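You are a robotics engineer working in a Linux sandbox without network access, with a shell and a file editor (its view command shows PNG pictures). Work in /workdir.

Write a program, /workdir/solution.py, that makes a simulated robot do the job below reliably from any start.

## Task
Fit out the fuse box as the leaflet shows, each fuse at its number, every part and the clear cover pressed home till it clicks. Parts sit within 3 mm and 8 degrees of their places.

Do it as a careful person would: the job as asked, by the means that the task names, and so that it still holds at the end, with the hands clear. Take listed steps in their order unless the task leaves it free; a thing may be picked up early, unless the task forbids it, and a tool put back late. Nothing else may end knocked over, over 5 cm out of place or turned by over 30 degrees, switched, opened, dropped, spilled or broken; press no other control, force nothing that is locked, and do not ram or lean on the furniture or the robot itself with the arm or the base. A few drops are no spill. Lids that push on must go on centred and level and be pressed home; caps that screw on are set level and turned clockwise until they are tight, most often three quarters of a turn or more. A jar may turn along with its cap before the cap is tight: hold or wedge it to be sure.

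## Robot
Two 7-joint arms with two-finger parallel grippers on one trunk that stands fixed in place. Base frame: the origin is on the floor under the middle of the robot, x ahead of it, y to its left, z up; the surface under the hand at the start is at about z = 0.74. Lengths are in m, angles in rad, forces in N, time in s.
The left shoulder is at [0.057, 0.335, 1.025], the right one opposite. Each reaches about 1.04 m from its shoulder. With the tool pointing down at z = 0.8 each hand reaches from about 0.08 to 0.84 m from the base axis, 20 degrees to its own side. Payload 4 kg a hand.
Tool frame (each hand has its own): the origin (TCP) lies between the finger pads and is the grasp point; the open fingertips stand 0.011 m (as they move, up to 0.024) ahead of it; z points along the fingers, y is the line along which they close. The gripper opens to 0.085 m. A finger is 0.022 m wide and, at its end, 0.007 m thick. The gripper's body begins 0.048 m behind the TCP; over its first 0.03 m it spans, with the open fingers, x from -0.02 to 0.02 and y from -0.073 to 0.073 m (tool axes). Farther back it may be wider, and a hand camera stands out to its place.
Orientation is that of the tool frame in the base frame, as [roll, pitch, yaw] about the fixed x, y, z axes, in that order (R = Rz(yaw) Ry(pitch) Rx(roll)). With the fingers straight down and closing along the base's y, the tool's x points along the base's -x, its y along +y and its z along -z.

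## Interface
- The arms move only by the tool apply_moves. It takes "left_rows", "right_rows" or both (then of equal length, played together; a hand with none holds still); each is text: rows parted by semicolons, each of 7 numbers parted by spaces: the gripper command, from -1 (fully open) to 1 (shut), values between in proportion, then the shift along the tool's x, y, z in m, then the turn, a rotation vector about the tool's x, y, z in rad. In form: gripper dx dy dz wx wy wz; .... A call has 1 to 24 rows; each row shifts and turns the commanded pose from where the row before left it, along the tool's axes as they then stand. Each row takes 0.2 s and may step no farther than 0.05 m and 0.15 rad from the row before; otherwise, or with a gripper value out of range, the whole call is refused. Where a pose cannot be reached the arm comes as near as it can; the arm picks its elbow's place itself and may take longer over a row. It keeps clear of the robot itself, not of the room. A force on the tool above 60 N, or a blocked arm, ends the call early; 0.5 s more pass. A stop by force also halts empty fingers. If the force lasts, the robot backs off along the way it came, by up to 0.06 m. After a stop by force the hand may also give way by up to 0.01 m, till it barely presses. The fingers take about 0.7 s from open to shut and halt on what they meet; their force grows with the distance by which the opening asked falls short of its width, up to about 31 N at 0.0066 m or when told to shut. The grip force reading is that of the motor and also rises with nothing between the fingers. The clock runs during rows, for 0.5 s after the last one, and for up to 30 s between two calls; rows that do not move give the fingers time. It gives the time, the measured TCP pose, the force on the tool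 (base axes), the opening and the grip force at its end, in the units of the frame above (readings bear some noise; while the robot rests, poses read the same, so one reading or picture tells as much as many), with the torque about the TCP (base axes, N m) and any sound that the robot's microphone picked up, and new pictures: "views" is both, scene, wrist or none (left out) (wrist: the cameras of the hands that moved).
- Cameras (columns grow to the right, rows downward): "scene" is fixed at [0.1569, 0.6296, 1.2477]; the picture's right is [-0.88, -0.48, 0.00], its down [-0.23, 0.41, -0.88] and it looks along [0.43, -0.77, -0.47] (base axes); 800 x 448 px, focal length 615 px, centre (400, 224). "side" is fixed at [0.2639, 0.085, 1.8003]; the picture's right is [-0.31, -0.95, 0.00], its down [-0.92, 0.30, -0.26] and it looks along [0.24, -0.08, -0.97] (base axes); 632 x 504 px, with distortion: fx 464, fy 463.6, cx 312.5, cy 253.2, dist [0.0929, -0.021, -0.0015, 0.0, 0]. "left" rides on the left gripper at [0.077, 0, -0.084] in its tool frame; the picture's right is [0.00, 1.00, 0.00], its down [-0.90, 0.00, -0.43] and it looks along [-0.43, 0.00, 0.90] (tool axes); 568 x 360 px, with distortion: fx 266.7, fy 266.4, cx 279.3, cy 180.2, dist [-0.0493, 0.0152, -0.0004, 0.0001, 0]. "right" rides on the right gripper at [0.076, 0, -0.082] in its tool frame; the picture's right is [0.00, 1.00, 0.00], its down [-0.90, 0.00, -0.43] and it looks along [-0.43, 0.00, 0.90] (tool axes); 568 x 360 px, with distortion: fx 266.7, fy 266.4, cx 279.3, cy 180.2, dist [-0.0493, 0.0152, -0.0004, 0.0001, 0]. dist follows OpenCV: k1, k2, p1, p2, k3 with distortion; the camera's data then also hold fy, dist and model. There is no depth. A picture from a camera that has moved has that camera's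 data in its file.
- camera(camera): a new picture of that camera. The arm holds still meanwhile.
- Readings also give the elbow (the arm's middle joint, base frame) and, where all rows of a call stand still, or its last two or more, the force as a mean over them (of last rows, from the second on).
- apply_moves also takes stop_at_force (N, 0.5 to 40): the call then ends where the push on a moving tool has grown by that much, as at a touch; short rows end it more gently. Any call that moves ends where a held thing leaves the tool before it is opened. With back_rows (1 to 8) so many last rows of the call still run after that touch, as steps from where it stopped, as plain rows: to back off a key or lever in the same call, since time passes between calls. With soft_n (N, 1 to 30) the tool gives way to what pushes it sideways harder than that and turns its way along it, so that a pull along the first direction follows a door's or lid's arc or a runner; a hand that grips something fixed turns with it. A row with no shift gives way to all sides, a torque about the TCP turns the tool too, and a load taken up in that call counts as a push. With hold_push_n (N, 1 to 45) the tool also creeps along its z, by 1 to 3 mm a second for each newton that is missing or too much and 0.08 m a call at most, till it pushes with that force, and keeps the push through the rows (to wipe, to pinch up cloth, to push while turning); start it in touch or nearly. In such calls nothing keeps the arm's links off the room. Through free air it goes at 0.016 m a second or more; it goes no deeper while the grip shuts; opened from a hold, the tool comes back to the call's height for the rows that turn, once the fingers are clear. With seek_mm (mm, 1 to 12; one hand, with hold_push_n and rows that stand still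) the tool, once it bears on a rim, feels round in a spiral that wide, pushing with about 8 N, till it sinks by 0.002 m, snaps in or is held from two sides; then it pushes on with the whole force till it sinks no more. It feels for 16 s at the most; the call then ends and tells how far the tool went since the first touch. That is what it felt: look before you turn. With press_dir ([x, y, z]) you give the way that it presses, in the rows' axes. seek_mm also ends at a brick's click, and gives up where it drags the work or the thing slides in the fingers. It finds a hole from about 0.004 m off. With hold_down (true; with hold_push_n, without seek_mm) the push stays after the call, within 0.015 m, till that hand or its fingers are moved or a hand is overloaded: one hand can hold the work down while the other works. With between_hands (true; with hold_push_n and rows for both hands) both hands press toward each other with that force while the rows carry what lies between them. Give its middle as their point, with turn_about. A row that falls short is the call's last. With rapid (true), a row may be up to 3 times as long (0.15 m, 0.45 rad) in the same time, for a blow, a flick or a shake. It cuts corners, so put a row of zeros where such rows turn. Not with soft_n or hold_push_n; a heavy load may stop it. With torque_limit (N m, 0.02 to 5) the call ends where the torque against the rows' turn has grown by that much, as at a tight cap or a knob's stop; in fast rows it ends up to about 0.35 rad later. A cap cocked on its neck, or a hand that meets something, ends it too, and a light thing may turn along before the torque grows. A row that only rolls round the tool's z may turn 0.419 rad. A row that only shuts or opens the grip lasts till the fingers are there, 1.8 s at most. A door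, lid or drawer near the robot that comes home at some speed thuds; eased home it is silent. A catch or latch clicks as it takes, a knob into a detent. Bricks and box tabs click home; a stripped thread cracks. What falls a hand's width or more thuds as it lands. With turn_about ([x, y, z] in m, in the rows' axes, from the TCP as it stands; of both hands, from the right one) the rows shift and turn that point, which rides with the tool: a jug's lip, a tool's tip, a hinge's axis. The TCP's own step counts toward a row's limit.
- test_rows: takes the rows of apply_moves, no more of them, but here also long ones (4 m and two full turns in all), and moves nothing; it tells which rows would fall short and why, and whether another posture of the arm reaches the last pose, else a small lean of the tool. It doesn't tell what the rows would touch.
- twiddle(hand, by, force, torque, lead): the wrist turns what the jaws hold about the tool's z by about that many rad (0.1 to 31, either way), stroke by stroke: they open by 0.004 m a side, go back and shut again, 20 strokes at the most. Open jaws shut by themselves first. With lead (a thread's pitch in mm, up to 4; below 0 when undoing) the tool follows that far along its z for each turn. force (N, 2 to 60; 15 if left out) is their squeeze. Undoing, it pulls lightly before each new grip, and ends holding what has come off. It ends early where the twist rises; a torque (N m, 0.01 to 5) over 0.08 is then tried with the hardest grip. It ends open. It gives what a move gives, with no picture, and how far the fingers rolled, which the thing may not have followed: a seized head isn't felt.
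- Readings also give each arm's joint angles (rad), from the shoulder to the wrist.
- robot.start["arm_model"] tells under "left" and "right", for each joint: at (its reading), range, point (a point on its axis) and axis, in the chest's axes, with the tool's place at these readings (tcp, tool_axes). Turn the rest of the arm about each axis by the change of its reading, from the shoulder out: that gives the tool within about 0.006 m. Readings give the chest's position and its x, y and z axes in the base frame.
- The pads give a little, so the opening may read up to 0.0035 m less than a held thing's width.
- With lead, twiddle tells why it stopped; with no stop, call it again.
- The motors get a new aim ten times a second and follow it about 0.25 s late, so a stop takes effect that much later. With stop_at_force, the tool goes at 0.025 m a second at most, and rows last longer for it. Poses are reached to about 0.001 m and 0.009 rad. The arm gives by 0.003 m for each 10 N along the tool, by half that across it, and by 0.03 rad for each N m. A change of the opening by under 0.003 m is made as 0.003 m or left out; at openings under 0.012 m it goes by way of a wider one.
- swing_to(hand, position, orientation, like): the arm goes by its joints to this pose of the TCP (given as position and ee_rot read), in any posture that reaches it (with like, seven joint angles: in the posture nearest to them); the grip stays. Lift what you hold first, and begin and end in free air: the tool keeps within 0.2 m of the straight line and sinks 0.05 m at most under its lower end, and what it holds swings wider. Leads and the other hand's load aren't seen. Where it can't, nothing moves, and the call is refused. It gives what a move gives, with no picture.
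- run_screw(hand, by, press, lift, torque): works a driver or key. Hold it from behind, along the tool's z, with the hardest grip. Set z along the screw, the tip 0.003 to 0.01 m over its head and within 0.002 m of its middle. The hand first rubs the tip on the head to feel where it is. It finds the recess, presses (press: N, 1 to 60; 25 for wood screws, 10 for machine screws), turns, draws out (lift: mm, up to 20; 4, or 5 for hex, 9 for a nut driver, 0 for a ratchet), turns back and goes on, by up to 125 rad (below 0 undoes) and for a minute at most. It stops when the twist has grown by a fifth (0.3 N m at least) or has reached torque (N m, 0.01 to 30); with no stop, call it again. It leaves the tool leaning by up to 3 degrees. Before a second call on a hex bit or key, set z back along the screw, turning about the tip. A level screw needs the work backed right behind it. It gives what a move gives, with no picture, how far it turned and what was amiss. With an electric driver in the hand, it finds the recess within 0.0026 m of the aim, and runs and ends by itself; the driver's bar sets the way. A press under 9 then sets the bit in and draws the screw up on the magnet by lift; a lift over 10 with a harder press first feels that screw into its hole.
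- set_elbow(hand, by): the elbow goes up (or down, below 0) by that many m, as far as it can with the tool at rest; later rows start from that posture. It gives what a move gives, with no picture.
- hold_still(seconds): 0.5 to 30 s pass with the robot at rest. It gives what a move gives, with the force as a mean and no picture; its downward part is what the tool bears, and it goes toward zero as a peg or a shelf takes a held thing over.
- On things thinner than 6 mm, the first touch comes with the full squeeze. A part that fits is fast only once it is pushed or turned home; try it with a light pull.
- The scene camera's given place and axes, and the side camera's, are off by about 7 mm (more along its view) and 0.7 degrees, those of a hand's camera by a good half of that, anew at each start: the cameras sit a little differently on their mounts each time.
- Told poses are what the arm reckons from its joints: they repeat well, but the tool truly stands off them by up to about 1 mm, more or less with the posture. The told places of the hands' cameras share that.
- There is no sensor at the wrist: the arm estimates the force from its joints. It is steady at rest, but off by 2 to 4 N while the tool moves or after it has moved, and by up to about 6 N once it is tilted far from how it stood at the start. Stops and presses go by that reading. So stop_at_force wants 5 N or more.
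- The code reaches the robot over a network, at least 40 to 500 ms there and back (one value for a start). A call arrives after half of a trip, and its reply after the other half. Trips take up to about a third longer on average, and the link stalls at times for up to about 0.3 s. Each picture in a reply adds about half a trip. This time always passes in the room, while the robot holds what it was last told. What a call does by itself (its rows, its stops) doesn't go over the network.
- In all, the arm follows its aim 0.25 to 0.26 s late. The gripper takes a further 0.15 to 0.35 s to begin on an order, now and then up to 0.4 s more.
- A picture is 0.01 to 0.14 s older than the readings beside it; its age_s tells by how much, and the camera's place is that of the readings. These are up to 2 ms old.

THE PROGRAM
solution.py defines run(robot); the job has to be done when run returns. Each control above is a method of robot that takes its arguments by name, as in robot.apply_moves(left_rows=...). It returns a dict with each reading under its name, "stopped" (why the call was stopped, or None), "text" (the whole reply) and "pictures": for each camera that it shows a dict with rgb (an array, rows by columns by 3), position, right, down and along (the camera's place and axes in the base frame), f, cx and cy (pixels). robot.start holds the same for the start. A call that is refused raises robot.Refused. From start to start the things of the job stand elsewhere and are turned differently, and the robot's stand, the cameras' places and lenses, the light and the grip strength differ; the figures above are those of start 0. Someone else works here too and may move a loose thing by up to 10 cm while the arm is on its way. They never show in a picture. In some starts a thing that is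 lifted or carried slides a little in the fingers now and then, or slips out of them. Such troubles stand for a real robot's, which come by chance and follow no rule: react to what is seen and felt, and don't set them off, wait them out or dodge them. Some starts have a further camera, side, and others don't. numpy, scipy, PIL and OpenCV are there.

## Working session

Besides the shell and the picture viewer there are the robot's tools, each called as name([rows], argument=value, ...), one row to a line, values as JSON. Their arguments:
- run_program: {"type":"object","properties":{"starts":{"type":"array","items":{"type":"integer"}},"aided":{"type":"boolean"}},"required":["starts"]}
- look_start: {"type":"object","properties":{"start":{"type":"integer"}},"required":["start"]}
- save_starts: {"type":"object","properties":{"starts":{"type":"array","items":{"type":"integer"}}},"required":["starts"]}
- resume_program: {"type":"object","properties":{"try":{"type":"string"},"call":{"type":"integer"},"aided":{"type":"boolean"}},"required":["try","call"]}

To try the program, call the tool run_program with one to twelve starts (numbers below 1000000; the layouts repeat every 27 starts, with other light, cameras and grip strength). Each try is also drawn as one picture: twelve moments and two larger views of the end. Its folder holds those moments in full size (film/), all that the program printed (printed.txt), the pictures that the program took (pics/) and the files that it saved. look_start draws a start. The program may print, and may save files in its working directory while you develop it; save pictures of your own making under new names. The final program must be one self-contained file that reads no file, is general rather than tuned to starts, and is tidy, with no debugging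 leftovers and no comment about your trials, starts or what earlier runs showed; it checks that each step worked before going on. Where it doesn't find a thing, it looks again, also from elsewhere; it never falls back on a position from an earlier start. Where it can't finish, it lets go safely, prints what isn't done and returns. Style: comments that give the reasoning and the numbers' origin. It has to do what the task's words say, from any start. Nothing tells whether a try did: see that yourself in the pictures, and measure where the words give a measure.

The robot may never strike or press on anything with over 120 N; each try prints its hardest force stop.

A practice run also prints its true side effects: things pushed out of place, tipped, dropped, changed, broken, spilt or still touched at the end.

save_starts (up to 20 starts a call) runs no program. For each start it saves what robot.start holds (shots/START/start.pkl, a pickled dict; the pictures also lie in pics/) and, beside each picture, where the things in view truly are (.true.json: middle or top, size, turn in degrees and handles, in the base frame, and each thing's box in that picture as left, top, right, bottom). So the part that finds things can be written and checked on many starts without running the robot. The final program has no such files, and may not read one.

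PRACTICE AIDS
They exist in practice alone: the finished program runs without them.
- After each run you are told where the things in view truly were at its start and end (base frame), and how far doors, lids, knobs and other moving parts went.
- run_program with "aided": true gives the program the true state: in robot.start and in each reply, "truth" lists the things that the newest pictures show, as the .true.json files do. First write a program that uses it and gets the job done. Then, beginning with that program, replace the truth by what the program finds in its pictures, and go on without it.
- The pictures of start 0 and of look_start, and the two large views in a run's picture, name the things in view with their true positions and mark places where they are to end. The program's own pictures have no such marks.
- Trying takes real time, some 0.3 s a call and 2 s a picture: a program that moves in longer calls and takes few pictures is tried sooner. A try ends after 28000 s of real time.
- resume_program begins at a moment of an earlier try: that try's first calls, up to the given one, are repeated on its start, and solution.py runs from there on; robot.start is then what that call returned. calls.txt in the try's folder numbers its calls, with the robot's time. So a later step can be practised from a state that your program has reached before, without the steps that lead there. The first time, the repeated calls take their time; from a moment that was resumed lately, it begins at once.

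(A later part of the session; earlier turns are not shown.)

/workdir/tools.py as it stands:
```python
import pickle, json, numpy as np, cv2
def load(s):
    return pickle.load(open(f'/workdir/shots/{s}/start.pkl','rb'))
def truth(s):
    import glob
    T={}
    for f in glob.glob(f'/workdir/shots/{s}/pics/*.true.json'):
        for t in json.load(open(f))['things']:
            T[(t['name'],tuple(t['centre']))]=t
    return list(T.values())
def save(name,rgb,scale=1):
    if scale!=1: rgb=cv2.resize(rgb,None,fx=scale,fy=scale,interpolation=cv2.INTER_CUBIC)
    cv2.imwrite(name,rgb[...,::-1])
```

View /workdir/tmp/side0.png

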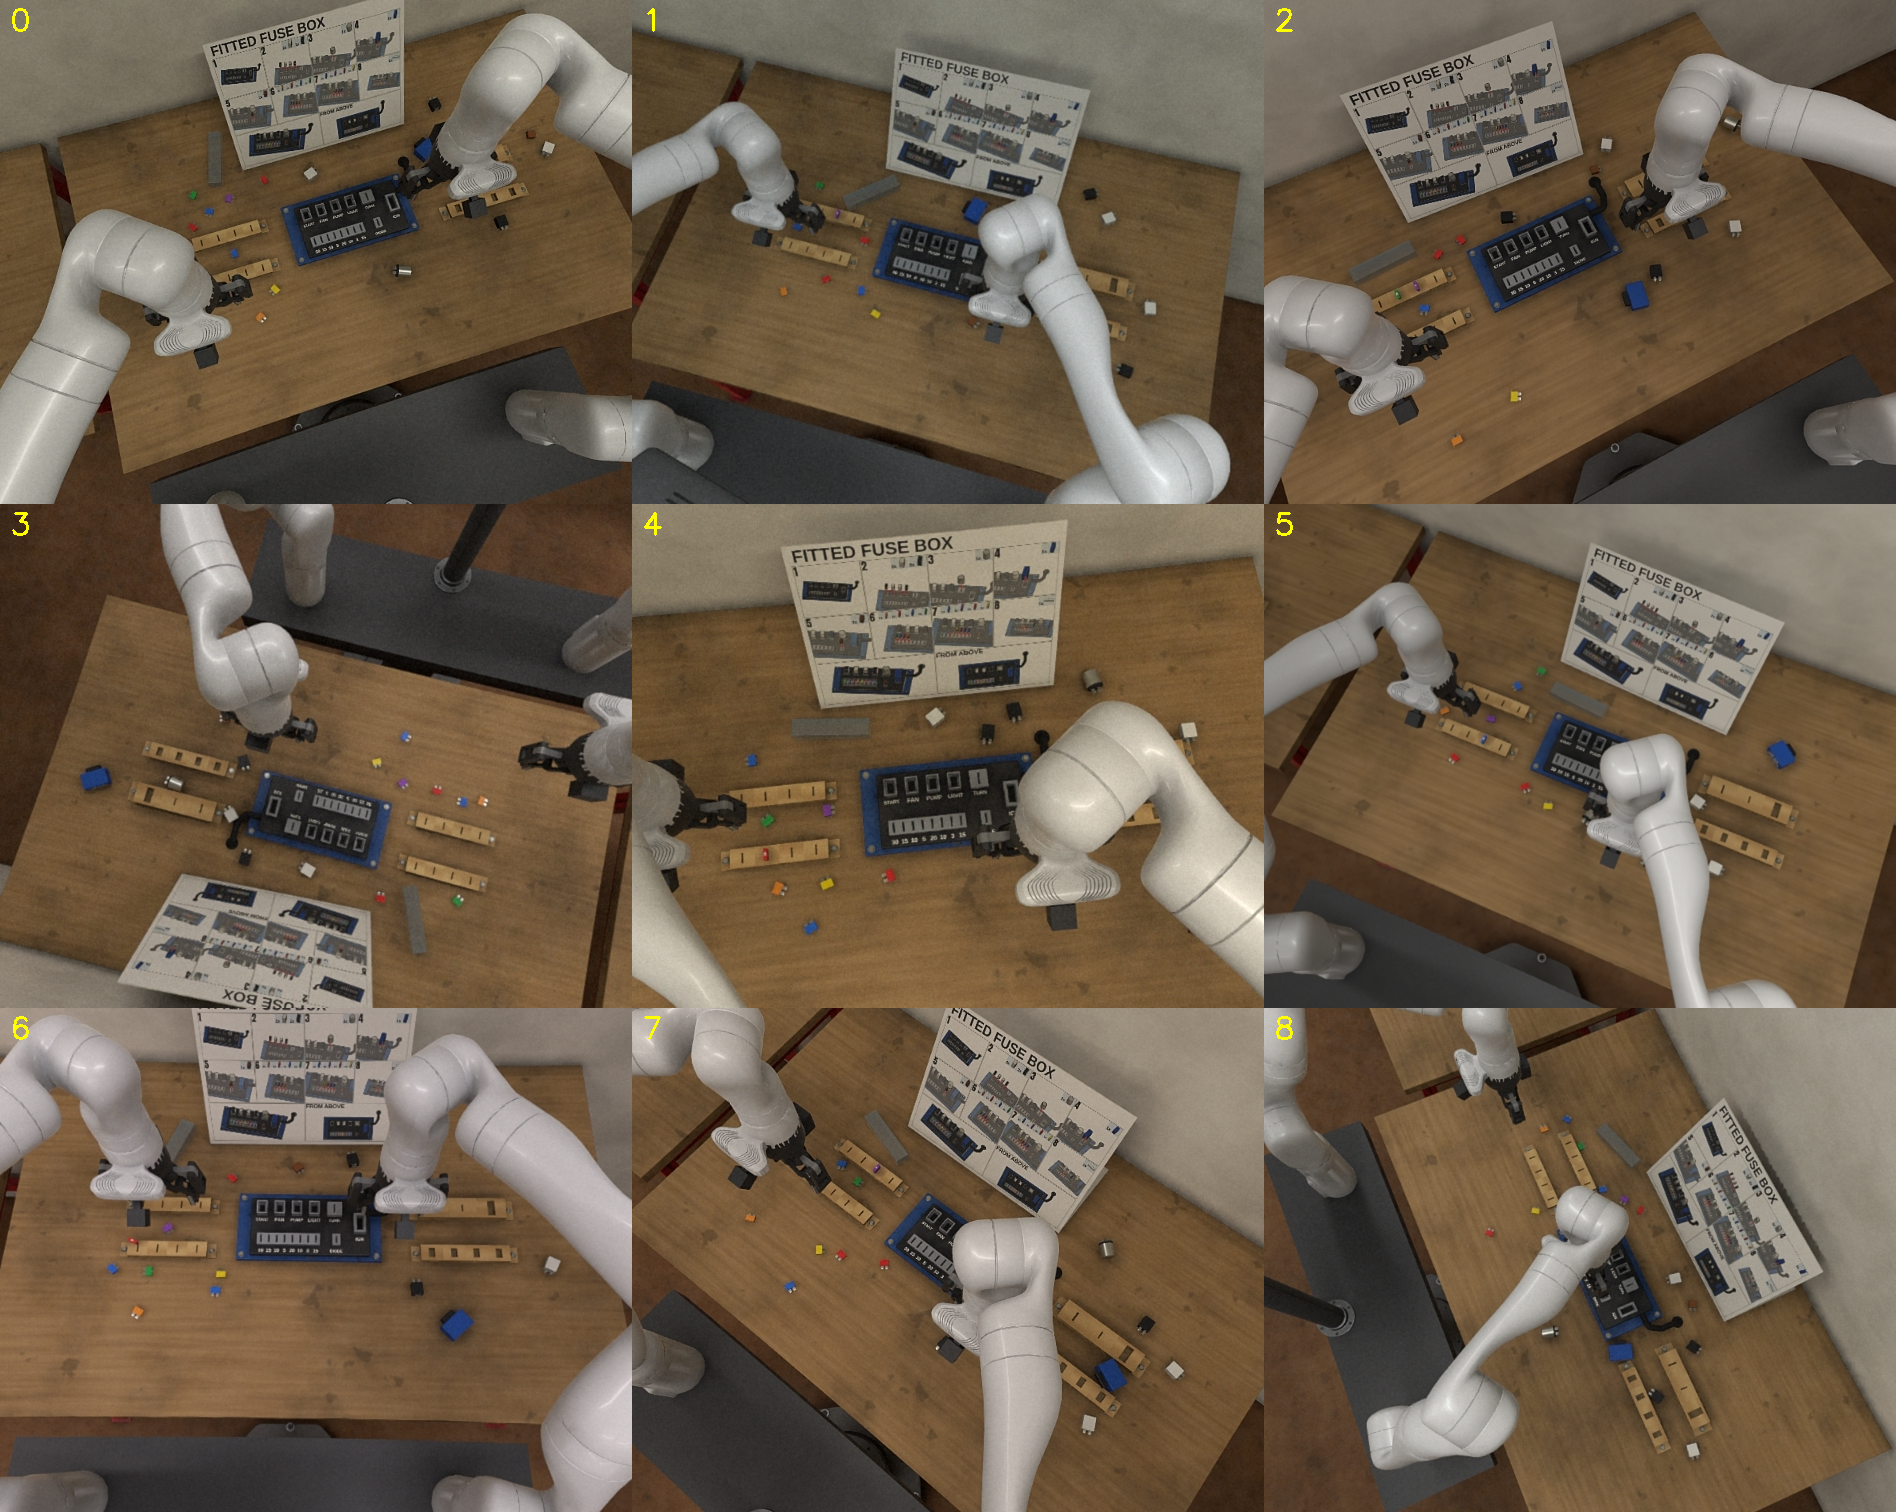

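```bash
cd /workdir; python3 -c "
from tools import *
import collections
A=collections.defaultdict(list)
for s in range(40):
    for t in truth(s):
        n=t['name']; n='fuse' if 'amp' in n else ('relay' if 'relay' in n else n)
        A[n].append((s,t))
for n,l in A.items():
    c=np.array([t['centre'] for s,t in l])
    print(n,len(l),c.min(0),c.max(0),collections.Counter((t['tilt'],t['centre'][2],tuple(t['foot_top_z'])) for s,t in l))
    print('   odd:',[(s,t['name'],t['tilt'],t['yaw']) for s,t in l if abs(t['tilt']-90)>5 and n!='clear fuse cover'])
print([ (t['yaw']) for s,t in A['clear fuse cover']])
for s in (0,27,1,28):
    print(s,sorted((t['name'][:8],t['centre'][:2],t['yaw']) for t in truth(s)))
"
```

```text
fuse 320 [ 0.314 -0.064  0.743] [0.788 0.474 0.759] Counter({(88, 0.743, (0.74, 0.746)): 261, (0, 0.757, (0.748, 0.767)): 44, (88, 0.745, (0.739, 0.751)): 2, (1, 0.759, (0.749, 0.768)): 2, (88, 0.747, (0.739, 0.755)): 2, (98, 0.746, (0.74, 0.751)): 2, (104, 0.746, (0.74, 0.752)): 2, (108, 0.747, (0.74, 0.753)): 1, (94, 0.749, (0.742, 0.756)): 1, (88, 0.746, (0.739, 0.752)): 1, (0, 0.759, (0.749, 0.769)): 1, (99, 0.745, (0.74, 0.751)): 1})
   odd: [(1, 'purple three amp fuse', 0, -90.0), (2, 'green thirty amp fuse', 0, -90.0), (2, 'purple three amp fuse', 0, -90.0), (4, 'red ten amp fuse', 0, -90.0), (5, 'blue fifteen amp fuse', 0, -90.0), (6, 'red ten amp fuse', 1, -23.0), (7, 'purple three amp fuse', 0, -90.0), (9, 'green thirty amp fuse', 0, -90.0), (10, 'green thirty amp fuse', 0, -90.0), (10, 'red ten amp fuse', 0, -90.0), (10, 'purple three amp fuse', 0, -90.0), (11, 'blue fifteen amp fuse', 0, -90.0), (11, 'yellow twenty amp fuse', 98, -90.0), (11, 'purple three amp fuse', 0, -90.0), (12, 'purple three amp fuse', 0, -90.0), (12, 'blue fifteen amp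 fuse', 104, 90.0), (13, 'red ten amp fuse', 0, -90.0), (14, 'green thirty amp fuse', 0, -90.0), (14, 'red ten amp fuse', 108, -95.0), (14, 'red ten amp fuse', 0, -90.0), (16, 'yellow twenty amp fuse', 0, -90.0), (17, 'green thirty amp fuse', 0, -90.0), (17, 'purple three amp fuse', 0, -90.0), (18, 'red ten amp fuse', 0, -90.0), (18, 'blue fifteen amp fuse', 0, -90.0), (19, 'blue fifteen amp fuse', 0, -90.0), (20, 'green thirty amp fuse', 0, -90.0), (21, 'green thirty amp fuse', 0, -90.0), (21, 'purple three amp fuse', 0, -90.0), (22, 'red ten amp fuse', 0, -90.0), (23, 'yellow twenty amp fuse', 0, -26.0), (24, 'green thirty amp fuse', 0, -90.0), (24, 'blue fifteen amp fuse', 0, -90.0), (25, 'green thirty amp fuse', 0, -90.0), (25, 'purple three amp fuse', 0, -90.0), (26, 'green thirty amp fuse', 0, -90.0), (26, 'blue fifteen amp fuse', 99, -180.0), (28, 'purple three amp fuse', 0, -90.0), (29, 'green thirty amp fuse', 0, -90.0), (29, 'purple three amp fuse', 0, -90.0), (31, 'red ten amp fuse', 0, -90.0), (32, 'blue fifteen amp fuse', 0, -90.0), (33, 'red ten amp fuse', 1, -23.0), (34, 'purple three amp fuse', 0, -90.0), (36, 'green thirty amp fuse', 0, -90.0), (37, 'green thirty amp fuse', 0, -90.0), (37, 'red ten amp fuse', 0, -90.0), (37, 'purple three amp fuse', 0, -90.0), (38, 'blue fifteen amp fuse', 0, -90.0), (38, 'yellow twenty amp fuse', 98, -90.0), (38, 'purple three amp fuse', 0, -90.0), (39, 'purple three amp fuse', 0, -90.0), (39, 'blue fifteen amp fuse', 104, 90.0)]
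relay 160 [ 0.34  -0.62   0.747] [0.844 0.181 0.752] Counter({(90, 0.747, (0.74, 0.755)): 154, (91, 0.748, (0.74, 0.756)): 2, (109, 0.752, (0.74, 0.765)): 2, (90, 0.752, (0.74, 0.765)): 1, (90, 0.752, (0.74, 0.764)): 1})
   odd: [(9, 'black relay', 109, -5.0), (36, 'black relay', 109, -5.0)]
round flasher 40 [ 0.349 -0.542  0.754] [0.793 0.041 0.757] Counter({(91, 0.754, (0.739, 0.769)): 29, (91, 0.754, (0.734, 0.775)): 4, (91, 0.754, (0.735, 0.774)): 2, (91, 0.754, (0.737, 0.771)): 2, (99, 0.757, (0.739, 0.775)): 2, (100, 0.757, (0.733, 0.781)): 1})
   odd: [(11, 'round flasher', 99, 93.0), (20, 'round flasher', 100, -32.0), (38, 'round flasher', 99, 93.0)]
brown diode 40 [ 0.343 -0.604  0.745] [0.769 0.076 0.752] Counter({(90, 0.745, (0.74, 0.751)): 38, (90, 0.749, (0.74, 0.758)): 1, (130, 0.752, (0.74, 0.764)): 1})
   odd: [(23, 'brown diode', 130, 64.0)]
blue igniter 40 [ 0.338 -0.667  0.752] [ 0.824 -0.092  0.756] Counter({(90, 0.752, (0.74, 0.764)): 36, (101, 0.756, (0.74, 0.772)): 2, (90, 0.755, (0.74, 0.769)): 1, (94, 0.755, (0.74, 0.77)): 1})
   odd: [(7, 'blue igniter', 101, -26.0), (34, 'blue igniter', 101, -26.0)]
clear fuse cover 40 [0.693 0.067 0.753] [0.849 0.346 0.753] Counter({(0, 0.753, (0.74, 0.767)): 40})
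   odd: []
[166.0, -48.0, -87.0, 21.0, -95.0, -94.0, 157.0, 73.0, -72.0, 166.0, -17.0, -106.0, -92.0, 177.0, -60.0, 64.0, -94.0, 34.0, -107.0, -161.0, 94.0, 162.0, -92.0, -172.0, -89.0, 114.0, -19.0, 166.0, -48.0, -87.0, 21.0, -95.0, -94.0, 157.0, 73.0, -72.0, 166.0, -17.0, -106.0, -92.0]
0 [('black re', [0.464, -0.447], 179.0), ('black re', [0.808, -0.41], 4.0), ('blue fif', [0.583, 0.177], 93.0), ('blue fif', [0.7, 0.206], 154.0), ('blue ign', [0.699, -0.345], 26.0), ('brown di', [0.658, -0.603], -16.0), ('clear fu', [0.824, 0.155], 166.0), ('green th', [0.756, 0.234], 56.0), ('orange f', [0.42, 0.156], -147.0), ('purple t', [0.72, 0.149], -118.0), ('red ten ', [0.677, 0.249], -59.0), ('red ten ', [0.741, 0.06], 106.0), ('round fl', [0.424, -0.183], -113.0), ('white re', [0.604, -0.62], 140.0), ('white re', [0.721, -0.059], -70.0), ('yellow t', [0.471, 0.11], 118.0)]
27 [('black re', [0.464, -0.447], 179.0), ('black re', [0.808, -0.41], 4.0), ('blue fif', [0.583, 0.177], 93.0), ('blue fif', [0.7, 0.206], 154.0), ('blue ign', [0.699, -0.345], 26.0), ('brown di', [0.658, -0.603], -16.0), ('clear fu', [0.824, 0.155], 166.0), ('green th', [0.756, 0.234], 56.0), ('orange f', [0.42, 0.156], -147.0), ('purple t', [0.72, 0.149], -118.0), ('red ten ', [0.677, 0.249], -59.0), ('red ten ', [0.741, 0.06], 106.0), ('round fl', [0.424, -0.183], -113.0), ('white re', [0.604, -0.62], 140.0), ('white re', [0.721, -0.059], -70.0), ('yellow t', [0.471, 0.11], 118.0)]
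1 [('black re', [0.447, -0.496], 81.0), ('black re', [0.844, -0.351], -62.0), ('blue fif', [0.47, 0.099], -76.0), ('blue fif', [0.582, 0.294], -8.0), ('blue ign', [0.727, -0.092], 78.0), ('brown di', [0.464, -0.161], -118.0), ('clear fu', [0.706, 0.153], -48.0), ('green th', [0.694, 0.281], 175.0), ('orange f', [0.423, 0.266], -60.0), ('purple t', [0.628, 0.21], -90.0), ('red ten ', [0.476, 0.189], 38.0), ('red ten ', [0.585, 0.132], -179.0), ('round fl', [0.747, -0.173], -132.0), ('white re', [0.601, -0.526], 10.0), ('white re', [0.792, -0.404], -55.0), ('yellow t', [0.428, 0.053], -16.0)]
28 [('black re', [0.447, -0.496], 81.0), ('black re', [0.844, -0.351], -62.0), ('blue fif', [0.47, 0.099], -76.0), ('blue fif', [0.582, 0.294], -8.0), ('blue ign', [0.727, -0.092], 78.0), ('brown di', [0.464, -0.161], -118.0), ('clear fu', [0.706, 0.153], -48.0), ('green th', [0.694, 0.281], 175.0), ('orange f', [0.423, 0.266], -60.0), ('purple t', [0.628, 0.21], -90.0), ('red ten ', [0.476, 0.189], 38.0), ('red ten ', [0.585, 0.132], -179.0), ('round fl', [0.747, -0.173], -132.0), ('white re', [0.601, -0.526], 10.0), ('white re', [0.792, -0.404], -55.0), ('yellow t', [0.428, 0.053], -16.0)]
```

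look_start(start=4)

```text
clock: 0.0
left_position: [0.5365, 0.3248, 0.9953]
left_ee_rot: [3.14, 0.0, -3.14]
left_wrist_force: [0.0, 0.0, 0.0]
left_torque: [0.0, 0.0, 0.0]
left_gripper_width: 0.0852
left_finger_force: 0.0
left_joint angles: [0.66, 0.613, 1.114, 1.487, -0.552, 1.384, -2.66]
left_elbow: [0.2601, 0.186, 1.3659]
right_position: [0.4505, -0.089, 1.0868]
right_ee_rot: [-3.141, -0.002, -3.141]
right_wrist_force: [0.0, 0.0, 0.0]
right_torque: [0.0, 0.0, 0.0]
right_gripper_width: 0.0852
right_finger_force: 0.0
right_joint angles: [0.304, 0.382, -0.382, 1.281, 0.138, 1.506, 2.47]
right_elbow: [0.2091, -0.2889, 1.4162]
chest position: [0.0001, 0.0001, 1.0247]
chest axes: [[1.0, -0.0002, 0.0], [0.0002, 1.0, 0.0], [0.0, 0.0, 1.0]]
pictures: runs/003_start4/pics/000_scene.png, runs/003_start4/pics/000_right.png, runs/003_start4/pics/000_left.png, runs/003_start4/pics/000_side.png
```

View /workdir/runs/003_start4/pics/000_side.png

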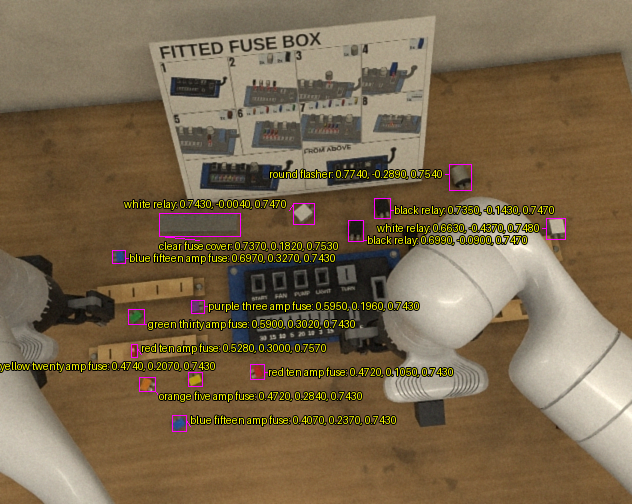

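```bash
cd /workdir; cat > explib.py <<'E'
import numpy as np, cv2, pickle, os, time
from scipy.spatial.transform import Rotation as Rot
def rz(a): return Rot.from_euler('z',a).as_matrix()
def ry(a): return Rot.from_euler('y',a).as_matrix()
def rx(a): return Rot.from_euler('x',a).as_matrix()
DOWN=np.diag([-1.,1,-1])
D=np.radians
def ori(yaw=0,tilt=0,roll=0):
    # tilt about the tool's y; positive leans the fingers toward the tool's +x (camera side)
    return rz(D(yaw))@DOWN@ry(D(tilt))@rx(D(roll))
class Arm:
    def __init__(s,robot,name):
        s.robot=robot; s.name=name; s.take(robot.start); s.sync()
        s.g=1-2*s.w/0.085; s.g=float(np.clip(s.g,-1,1)); s.log=[]
    def take(s,r):
        s.r=r; n=s.name
        s.p=np.array(r[n+'_position']); s.R=Rot.from_euler('xyz',r[n+'_ee_rot']).as_matrix()
        s.w=r[n+'_gripper_width']; s.f=np.array(r[n+'_wrist_force']); s.q=r[n+'_joint angles']
    def sync(s): s.cp=s.p.copy(); s.cR=s.R.copy()
    def rows(s,p,R,g,step=0.045,turn=0.14):
        rv=Rot.from_matrix(s.cR.T@R).as_rotvec(); d=np.array(p)-s.cp
        n=max(1,int(np.ceil(max(np.linalg.norm(d)/step,np.linalg.norm(rv)/turn))))
        out=[]
        for i in range(n):
            Ri=s.cR@Rot.from_rotvec(rv*i/n).as_matrix()
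            out.append([g,*(Ri.T@d/n),*(rv/n)])
        return out
    def send(s,rows,**kw):
        txt='; '.join(' '.join('%.6f'%v for v in r) for r in rows)
        r=s.robot.apply_moves(**{s.name+'_rows':txt},**kw); s.take(r); return r
    def go(s,p=None,R=None,w=None,step=0.045,turn=0.14,**kw):
        p=s.cp if p is None else np.array(p,float); R=s.cR if R is None else R
        if w is not None: s.g=float(np.clip(1-2*w/0.085,-1,1))
        rows=s.rows(p,R,s.g,step,turn)
        while rows:
            r=s.send(rows[:24],**kw); rows=rows[24:]
            if r['stopped']: s.sync(); print('stopped',r['stopped']); return r
        s.cp=p.copy(); s.cR=R.copy()
        e=np.linalg.norm(s.p-p); a=np.linalg.norm(Rot.from_matrix(s.R.T@R).as_rotvec())
        if e>0.003 or a>0.03: print('off',s.name,np.round(p,3),round(e,4),round(a,3),s.q)
        return r
    def shot(s,tag):
        r=s.robot.camera(camera=s.name); pic=r['pictures'][s.name]
        pickle.dump(dict(pic=pic,p=s.p,R=s.R,w=s.w,q=s.q,truth=r.get('truth')),open(tag+'.pkl','wb'))
        cv2.imwrite(tag+'.png',pic['rgb'][...,::-1]); return pic
    def look(s,target,dist,R):
        # put the camera's axis on target
        c=np.array([0.077,0,-0.084]); a=np.array([-0.43,0,0.90])
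        return np.array(target)-R@(c+a*dist)
E
cat > solution.py <<'E'
import sys; sys.path.insert(0,'/workdir')
from explib import *
def run(robot):
    print(os.getcwd(), [m for m in dir(robot) if not m.startswith('_')])
    L=Arm(robot,'left'); R=Arm(robot,'right')
    t=time.time()
    r=L.go([0.45,0.40,1.0],ori()); print(r['text']); print({k:v for k,v in r.items() if k not in('text','pictures')})
    o=ori(0,-25)
    R.go([0.62,-0.17,0.98],o); R.shot('leaf0')
    for i,(y,z) in enumerate([(-0.06,0.93),(-0.2,0.93),(-0.06,0.85),(-0.2,0.85)]):
        R.go([0.72 if z>0.9 else 0.68,y,z],ori(0,-30)); R.shot('leaf%d'%(i+1))
    R.go([0.6,-0.1,0.95],ori())
    for i,(x,y,d,tl) in enumerate([(0.57,-0.1,0.26,25),(0.55,-0.05,0.17,25),(0.60,-0.05,0.17,25),(0.60,-0.16,0.17,25),(0.55,-0.16,0.17,25),(0.53,-0.36,0.17,25),(0.63,-0.38,0.17,25)]):
        o=ori(0,tl); R.go(R.look([x,y,0.77],d,o),o); R.shot('box%d'%i)
    for i,(x,y) in enumerate([(0.464,-0.447),(0.424,-0.183),(0.604,-0.62),(0.658,-0.603),(0.699,-0.345)]):
        o=ori(0,20); R.go([x,y,0.85],o);  R.go(R.look([x,y,0.75],0.135,o),o); R.shot('part%d'%i); R.go(R.cp+[0,0,0.06])
    print(time.time()-t)
E
```

```text
(no output)
```

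run_program(starts=[0], aided=true)

```text
start 0: the program ran to its end; ended at 61 s after 46 calls; force stops 0; side effects: none; picture: runs/004_start0/film.png
truly, at the start (base frame, m): green thirty amp fuse middle [0.756, 0.234, 0.743], turned 56.0 degrees; blue fifteen amp fuse middle [0.583, 0.177, 0.743], turned 93.0 degrees; red ten amp fuse middle [0.741, 0.06, 0.743], turned 106.0 degrees; orange five amp fuse middle [0.42, 0.156, 0.743], turned -147.0 degrees; yellow twenty amp fuse middle [0.471, 0.11, 0.743], turned 118.0 degrees; red ten amp fuse middle [0.677, 0.249, 0.743], turned -59.0 degrees; purple three amp fuse middle [0.72, 0.149, 0.743], turned -118.0 degrees; blue fifteen amp fuse middle [0.7, 0.206, 0.743], turned 154.0 degrees; black relay middle [0.464, -0.447, 0.747], turned 179.0 degrees; white relay middle [0.721, -0.059, 0.747], turned -70.0 degrees; white relay middle [0.604, -0.62, 0.747], turned 140.0 degrees; black relay middle [0.808, -0.41, 0.747], turned 4.0 degrees; round flasher middle [0.424, -0.183, 0.754], turned -113.0 degrees; brown diode middle [0.658, -0.603, 0.745], turned -16.0 degrees; blue igniter middle [0.699, -0.345, 0.752], turned 26.0 degrees; clear fuse cover middle [0.824, 0.155, 0.753], turned 166.0 degrees
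truly, at the end (base frame, m): green thirty amp fuse middle [0.756, 0.234, 0.743], turned 56.0 degrees; blue fifteen amp fuse middle [0.583, 0.177, 0.743], turned 93.0 degrees; red ten amp fuse middle [0.741, 0.06, 0.743], turned 106.0 degrees; orange five amp fuse middle [0.42, 0.156, 0.743], turned -147.0 degrees; yellow twenty amp fuse middle [0.471, 0.11, 0.743], turned 118.0 degrees; red ten amp fuse middle [0.677, 0.249, 0.743], turned -59.0 degrees; purple three amp fuse middle [0.72, 0.149, 0.743], turned -118.0 degrees; blue fifteen amp fuse middle [0.7, 0.206, 0.743], turned 154.0 degrees; black relay middle [0.464, -0.447, 0.747], turned 179.0 degrees; white relay middle [0.721, -0.059, 0.747], turned -70.0 degrees; white relay middle [0.604, -0.62, 0.747], turned 140.0 degrees; black relay middle [0.808, -0.41, 0.747], turned 4.0 degrees; round flasher middle [0.424, -0.183, 0.754], turned -113.0 degrees; brown diode middle [0.658, -0.603, 0.745], turned -16.0 degrees; blue igniter middle [0.699, -0.345, 0.752], turned 26.0 degrees; clear fuse cover middle [0.824, 0.155, 0.753], turned 166.0 degrees
.183, 0.754], 'size': [0.029, 0.029, 0.042], 'yaw': -113.0, 'tilt': 91, 'foot_top_z': [0.739, 0.769]}, {'name': 'brown diode', 'centre': [0.658, -0.603, 0.745], 'size': [0.011, 0.018, 0.024], 'yaw': -16.0, 'tilt': 90, 'foot_top_z': [0.74, 0.751]}, {'name': 'blue igniter', 'centre': [0.699, -0.345, 0.752], 'size': [0.024, 0.054, 0.047], 'yaw': 26.0, 'tilt': 90, 'foot_top_z': [0.74, 0.764]}, {'name': 'clear fuse cover', 'centre': [0.824, 0.155, 0.753], 'size': [0.135, 0.031, 0.027], 'yaw': 166.0, 'tilt': 0, 'foot_top_z': [0.74, 0.767]}]}
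off right [ 0.633 -0.05   0.831] 0.0227 0.029 [0.391, 1.431, -0.112, 0.037, -0.061, 2.047, 2.693]
off right [ 0.633 -0.16   0.831] 0.0235 0.027 [0.209, 1.176, -0.127, 0.628, 0.002, 1.735, 2.859]
off right [ 0.583 -0.16   0.831] 0.0235 0.028 [0.218, 1.025, -0.113, 0.974, -0.019, 1.538, 2.848]
off right [ 0.563 -0.36   0.831] 0.0229 0.027 [-0.257, 0.972, -0.433, 1.185, 0.321, 1.468, 2.965]
off right [ 0.663 -0.38   0.831] 0.0232 0.024 [-0.187, 1.269, -0.567, 0.503, 0.511, 1.854, 3.061]
off right [ 0.464 -0.447  0.85 ] 0.0222 0.029 [-0.723, 0.848, -0.826, 1.62, 0.6, 1.304, 2.847]
off right [ 0.495 -0.447  0.779] 0.0217 0.031 [-0.648, 1.0, -0.756, 1.548, 0.675, 1.227, 2.82]
off right [ 0.495 -0.447  0.839] 0.0227 0.029 [-0.668, 0.908, -0.803, 1.517, 0.614, 1.337, 2.857]
off right [ 0.424 -0.183  0.85 ] 0.0235 0.03 [-0.208, 0.815, -0.871, 1.737, 0.463, 1.159, 2.311]
off right [ 0.455 -0.183  0.779] 0.0218 0.029 [-0.162, 0.972, -0.787, 1.669, 0.553, 1.08, 2.321]
off right [ 0.455 -0.183  0.839] 0.0229 0.029 [-0.192, 0.874, -0.848, 1.637, 0.485, 1.199, 2.347]
off right [ 0.604 -0.62   0.85 ] 0.0402 0.03 [-0.735, 1.438, -1.667, 0.798, 1.517, 2.049, 3.065]
off right [ 0.635 -0.62   0.779] 0.0816 0.034 [-0.719, 1.482, -1.716, 0.787, 1.59, 2.053, 3.056]
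off right [ 0.635 -0.62   0.839] 0.0678 0.036 [-0.721, 1.414, -1.649, 0.775, 1.497, 2.051, 3.065]
off right [ 0.658 -0.603  0.85 ] 0.0778 0.042 [-0.695, 1.405, -1.642, 0.749, 1.499, 2.051, 3.061]
off right [ 0.689 -0.603  0.779] 0.1211 0.049 [-0.681, 1.449, -1.7, 0.733, 1.569, 2.051, 3.06]
off right [ 0.689 -0.603  0.839] 0.1095 0.054 [-0.682, 1.382, -1.634, 0.73, 1.484, 2.053, 3.061]
off right [ 0.699 -0.345  0.85 ] 0.1044 0.054 [-0.38, 1.264, -1.407, 0.939, 1.075, 1.885, 2.552]
off right [ 0.73  -0.345  0.779] 0.102 0.054 [-0.314, 1.368, -1.33, 0.806, 1.133, 1.815, 2.648]
off right [ 0.73  -0.345  0.839] 0.104 0.054 [-0.297, 1.299, -1.372, 0.752, 1.119, 1.913, 2.66]
69.96007561683655
```

```bash
cd /workdir; ls runs/004_start0 runs/004_start0/*/ | head -80; head -c 1500 runs/004_start0/printed.txt; head -20 runs/004_start0/calls.txt | cut -c1-200
```

```text
runs/004_start0:
box0.pkl
box0.png
box1.pkl
box1.png
box2.pkl
box2.png
box3.pkl
box3.png
box4.pkl
box4.png
box5.pkl
box5.png
box6.pkl
box6.png
calls.txt
film
film.png
leaf0.pkl
leaf0.png
leaf1.pkl
leaf1.png
leaf2.pkl
leaf2.png
leaf3.pkl
leaf3.png
leaf4.pkl
leaf4.png
part0.pkl
part0.png
part1.pkl
part1.png
part2.pkl
part2.png
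part3.pkl
part3.png
part4.pkl
part4.png
pics
printed.txt
solution.py

runs/004_start0/film/:
00_0s.png
01_5s.png
02_11s.png
03_18s.png
04_24s.png
05_30s.png
06_35s.png
07_41s.png
08_48s.png
09_54s.png
10_61s.png
11_61s.png

runs/004_start0/pics/:
000_left.json
000_left.png
000_right.json
000_right.png
000_scene.json
000_scene.png
000_side.json
000_side.png
003_right.json
003_right.png
006_right.json
006_right.png
008_right.json
008_right.png
011_right.json
011_right.png
013_right.json
013_right.png
017_right.json
017_right.png
019_right.json
019_right.png
021_right.json
/workdir/runs/004_start0 ['Refused', 'start']
clock: 1.7
left_position: [0.4498, 0.4004, 0.9994]
left_ee_rot: [-3.138, 0.0, 3.14]
left_wrist_force: [0.4, 0.7, 1.1]
left_torque: [-0.18, 0.11, 0.02]
left_gripper_width: 0.0851
left_finger_force: 0.0
left_joint angles: [-0.942, 0.469, -1.11, 1.691, 0.436, 1.258, 2.882]
left_elbow: [0.162, 0.4851, 1.4029]
right_position: [0.4997, -0.2137, 1.0584]
right_ee_rot: [3.141, 0.0, 3.141]
right_wrist_force: [-0.2, 0.7, 0.2]
right_torque: [-0.13, 0.0, 0.02]
right_gripper_width: 0.0851
right_finger_force: 0.0
right_joint angles: [-0.318, 0.51, -0.962, 1.363, 0.414, 1.477, 2.522]
right_elbow: [0.2479, -0.3999, 1.3952]
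left joints allow a turn about the tool's z of: [0.873, -6.283]
chest position: [-0.0, 0.0001, 1.0247]
chest axes: [[1.0, 0.0001, 0.0], [-0.0001, 1.0, 0.0], [0.0, 0.0, 1.0]]
{'stopped': None, 'clock': 1.7, 'left_position': [0.4498, 0.4004, 0.9994], 'left_ee_rot': [-3.138, 0.0, 3.14], 'left_wrist_force': [0.4, 0.7, 1.1], 'left_torque': [-0.18, 0.11, 0.02], 'left_gripper_width': 0.0851, 'left_finger_force': 0.0, 'left_joint angles': [-0.942, 0.469, -1.11, 1.691, 0.436, 1.258, 2.882], 'left_elbow': [0.162, 0.4851, 1.4029], 'right_position': [0.4997, -0.2137, 1.0584], 'right_ee_rot': [3.141, 0.0, 3.141], 'right_wrist_force': [-0.2, 0.7, 0.2], 'right_torque': [-0.13, 0.0, 0.02], 'right_gripper_width': 0.0851, 'right_finger_force': 0.0, 'right_joint angles': [-0.318, 0.51, -0.962, 1.363, 0.414, 1.477, 2.522], 'right_elbow': [0.2479, -1 1.7 s apply_moves
2 3.3 s apply_moves
3 3.6 s camera
4 5.3 s apply_moves
5 5.6 s camera
6 8.0 s apply_moves
7 8.3 s camera
8 10.7 s apply_moves
9 11.0 s camera
10 13.5 s apply_moves
11 13.8 s camera
12 15.7 s apply_moves
13 17.6 s apply_moves
14 17.9 s camera
15 19.4 s apply_moves
16 19.7 s camera
17 22.1 s apply_moves
18 22.4 s camera
19 24.2 s apply_moves
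20 24.5 s camera
```

```bash
cd /workdir/runs/004_start0; cat > /workdir/mont.py <<'E'
import sys,cv2,numpy as np
# usage: mont.py out cols scale [flip] files...
out,cols,sc=sys.argv[1],int(sys.argv[2]),float(sys.argv[3]); fs=sys.argv[4:]
flip=False; crop=None
if fs[0]=='flip': flip=True; fs=fs[1:]
if fs[0].startswith('crop='): crop=list(map(int,fs[0][5:].split(','))); fs=fs[1:]
ims=[]
for f in fs:
    im=cv2.imread(f)
    if crop: im=im[crop[1]:crop[3],crop[0]:crop[2]]
    if flip: im=im[::-1,::-1]
    im=cv2.resize(im,None,fx=sc,fy=sc,interpolation=cv2.INTER_CUBIC if sc>1 else cv2.INTER_AREA)
    cv2.putText(im,f.split('/')[-1][:-4],(4,14),0,0.5,(0,255,255),1); ims.append(im)
h=max(i.shape[0] for i in ims); w=max(i.shape[1] for i in ims)
ims=[cv2.copyMakeBorder(i,0,h-i.shape[0],0,w-i.shape[1],0) for i in ims]
while len(ims)%cols: ims.append(np.zeros_like(ims[0]))
cv2.imwrite(out,np.vstack([np.hstack(ims[i:i+cols]) for i in range(0,len(ims),cols)]))
E
python3 /workdir/mont.py /workdir/tmp/a.png 2 1.7 flip leaf1.png leaf2.png leaf3.png leaf4.png;  python3 /workdir/mont.py /workdir/tmp/b.png 2 1.7 flip box0.png box1.png box2.png box3.png box5.png box6.png
```

```text
(no output)
```

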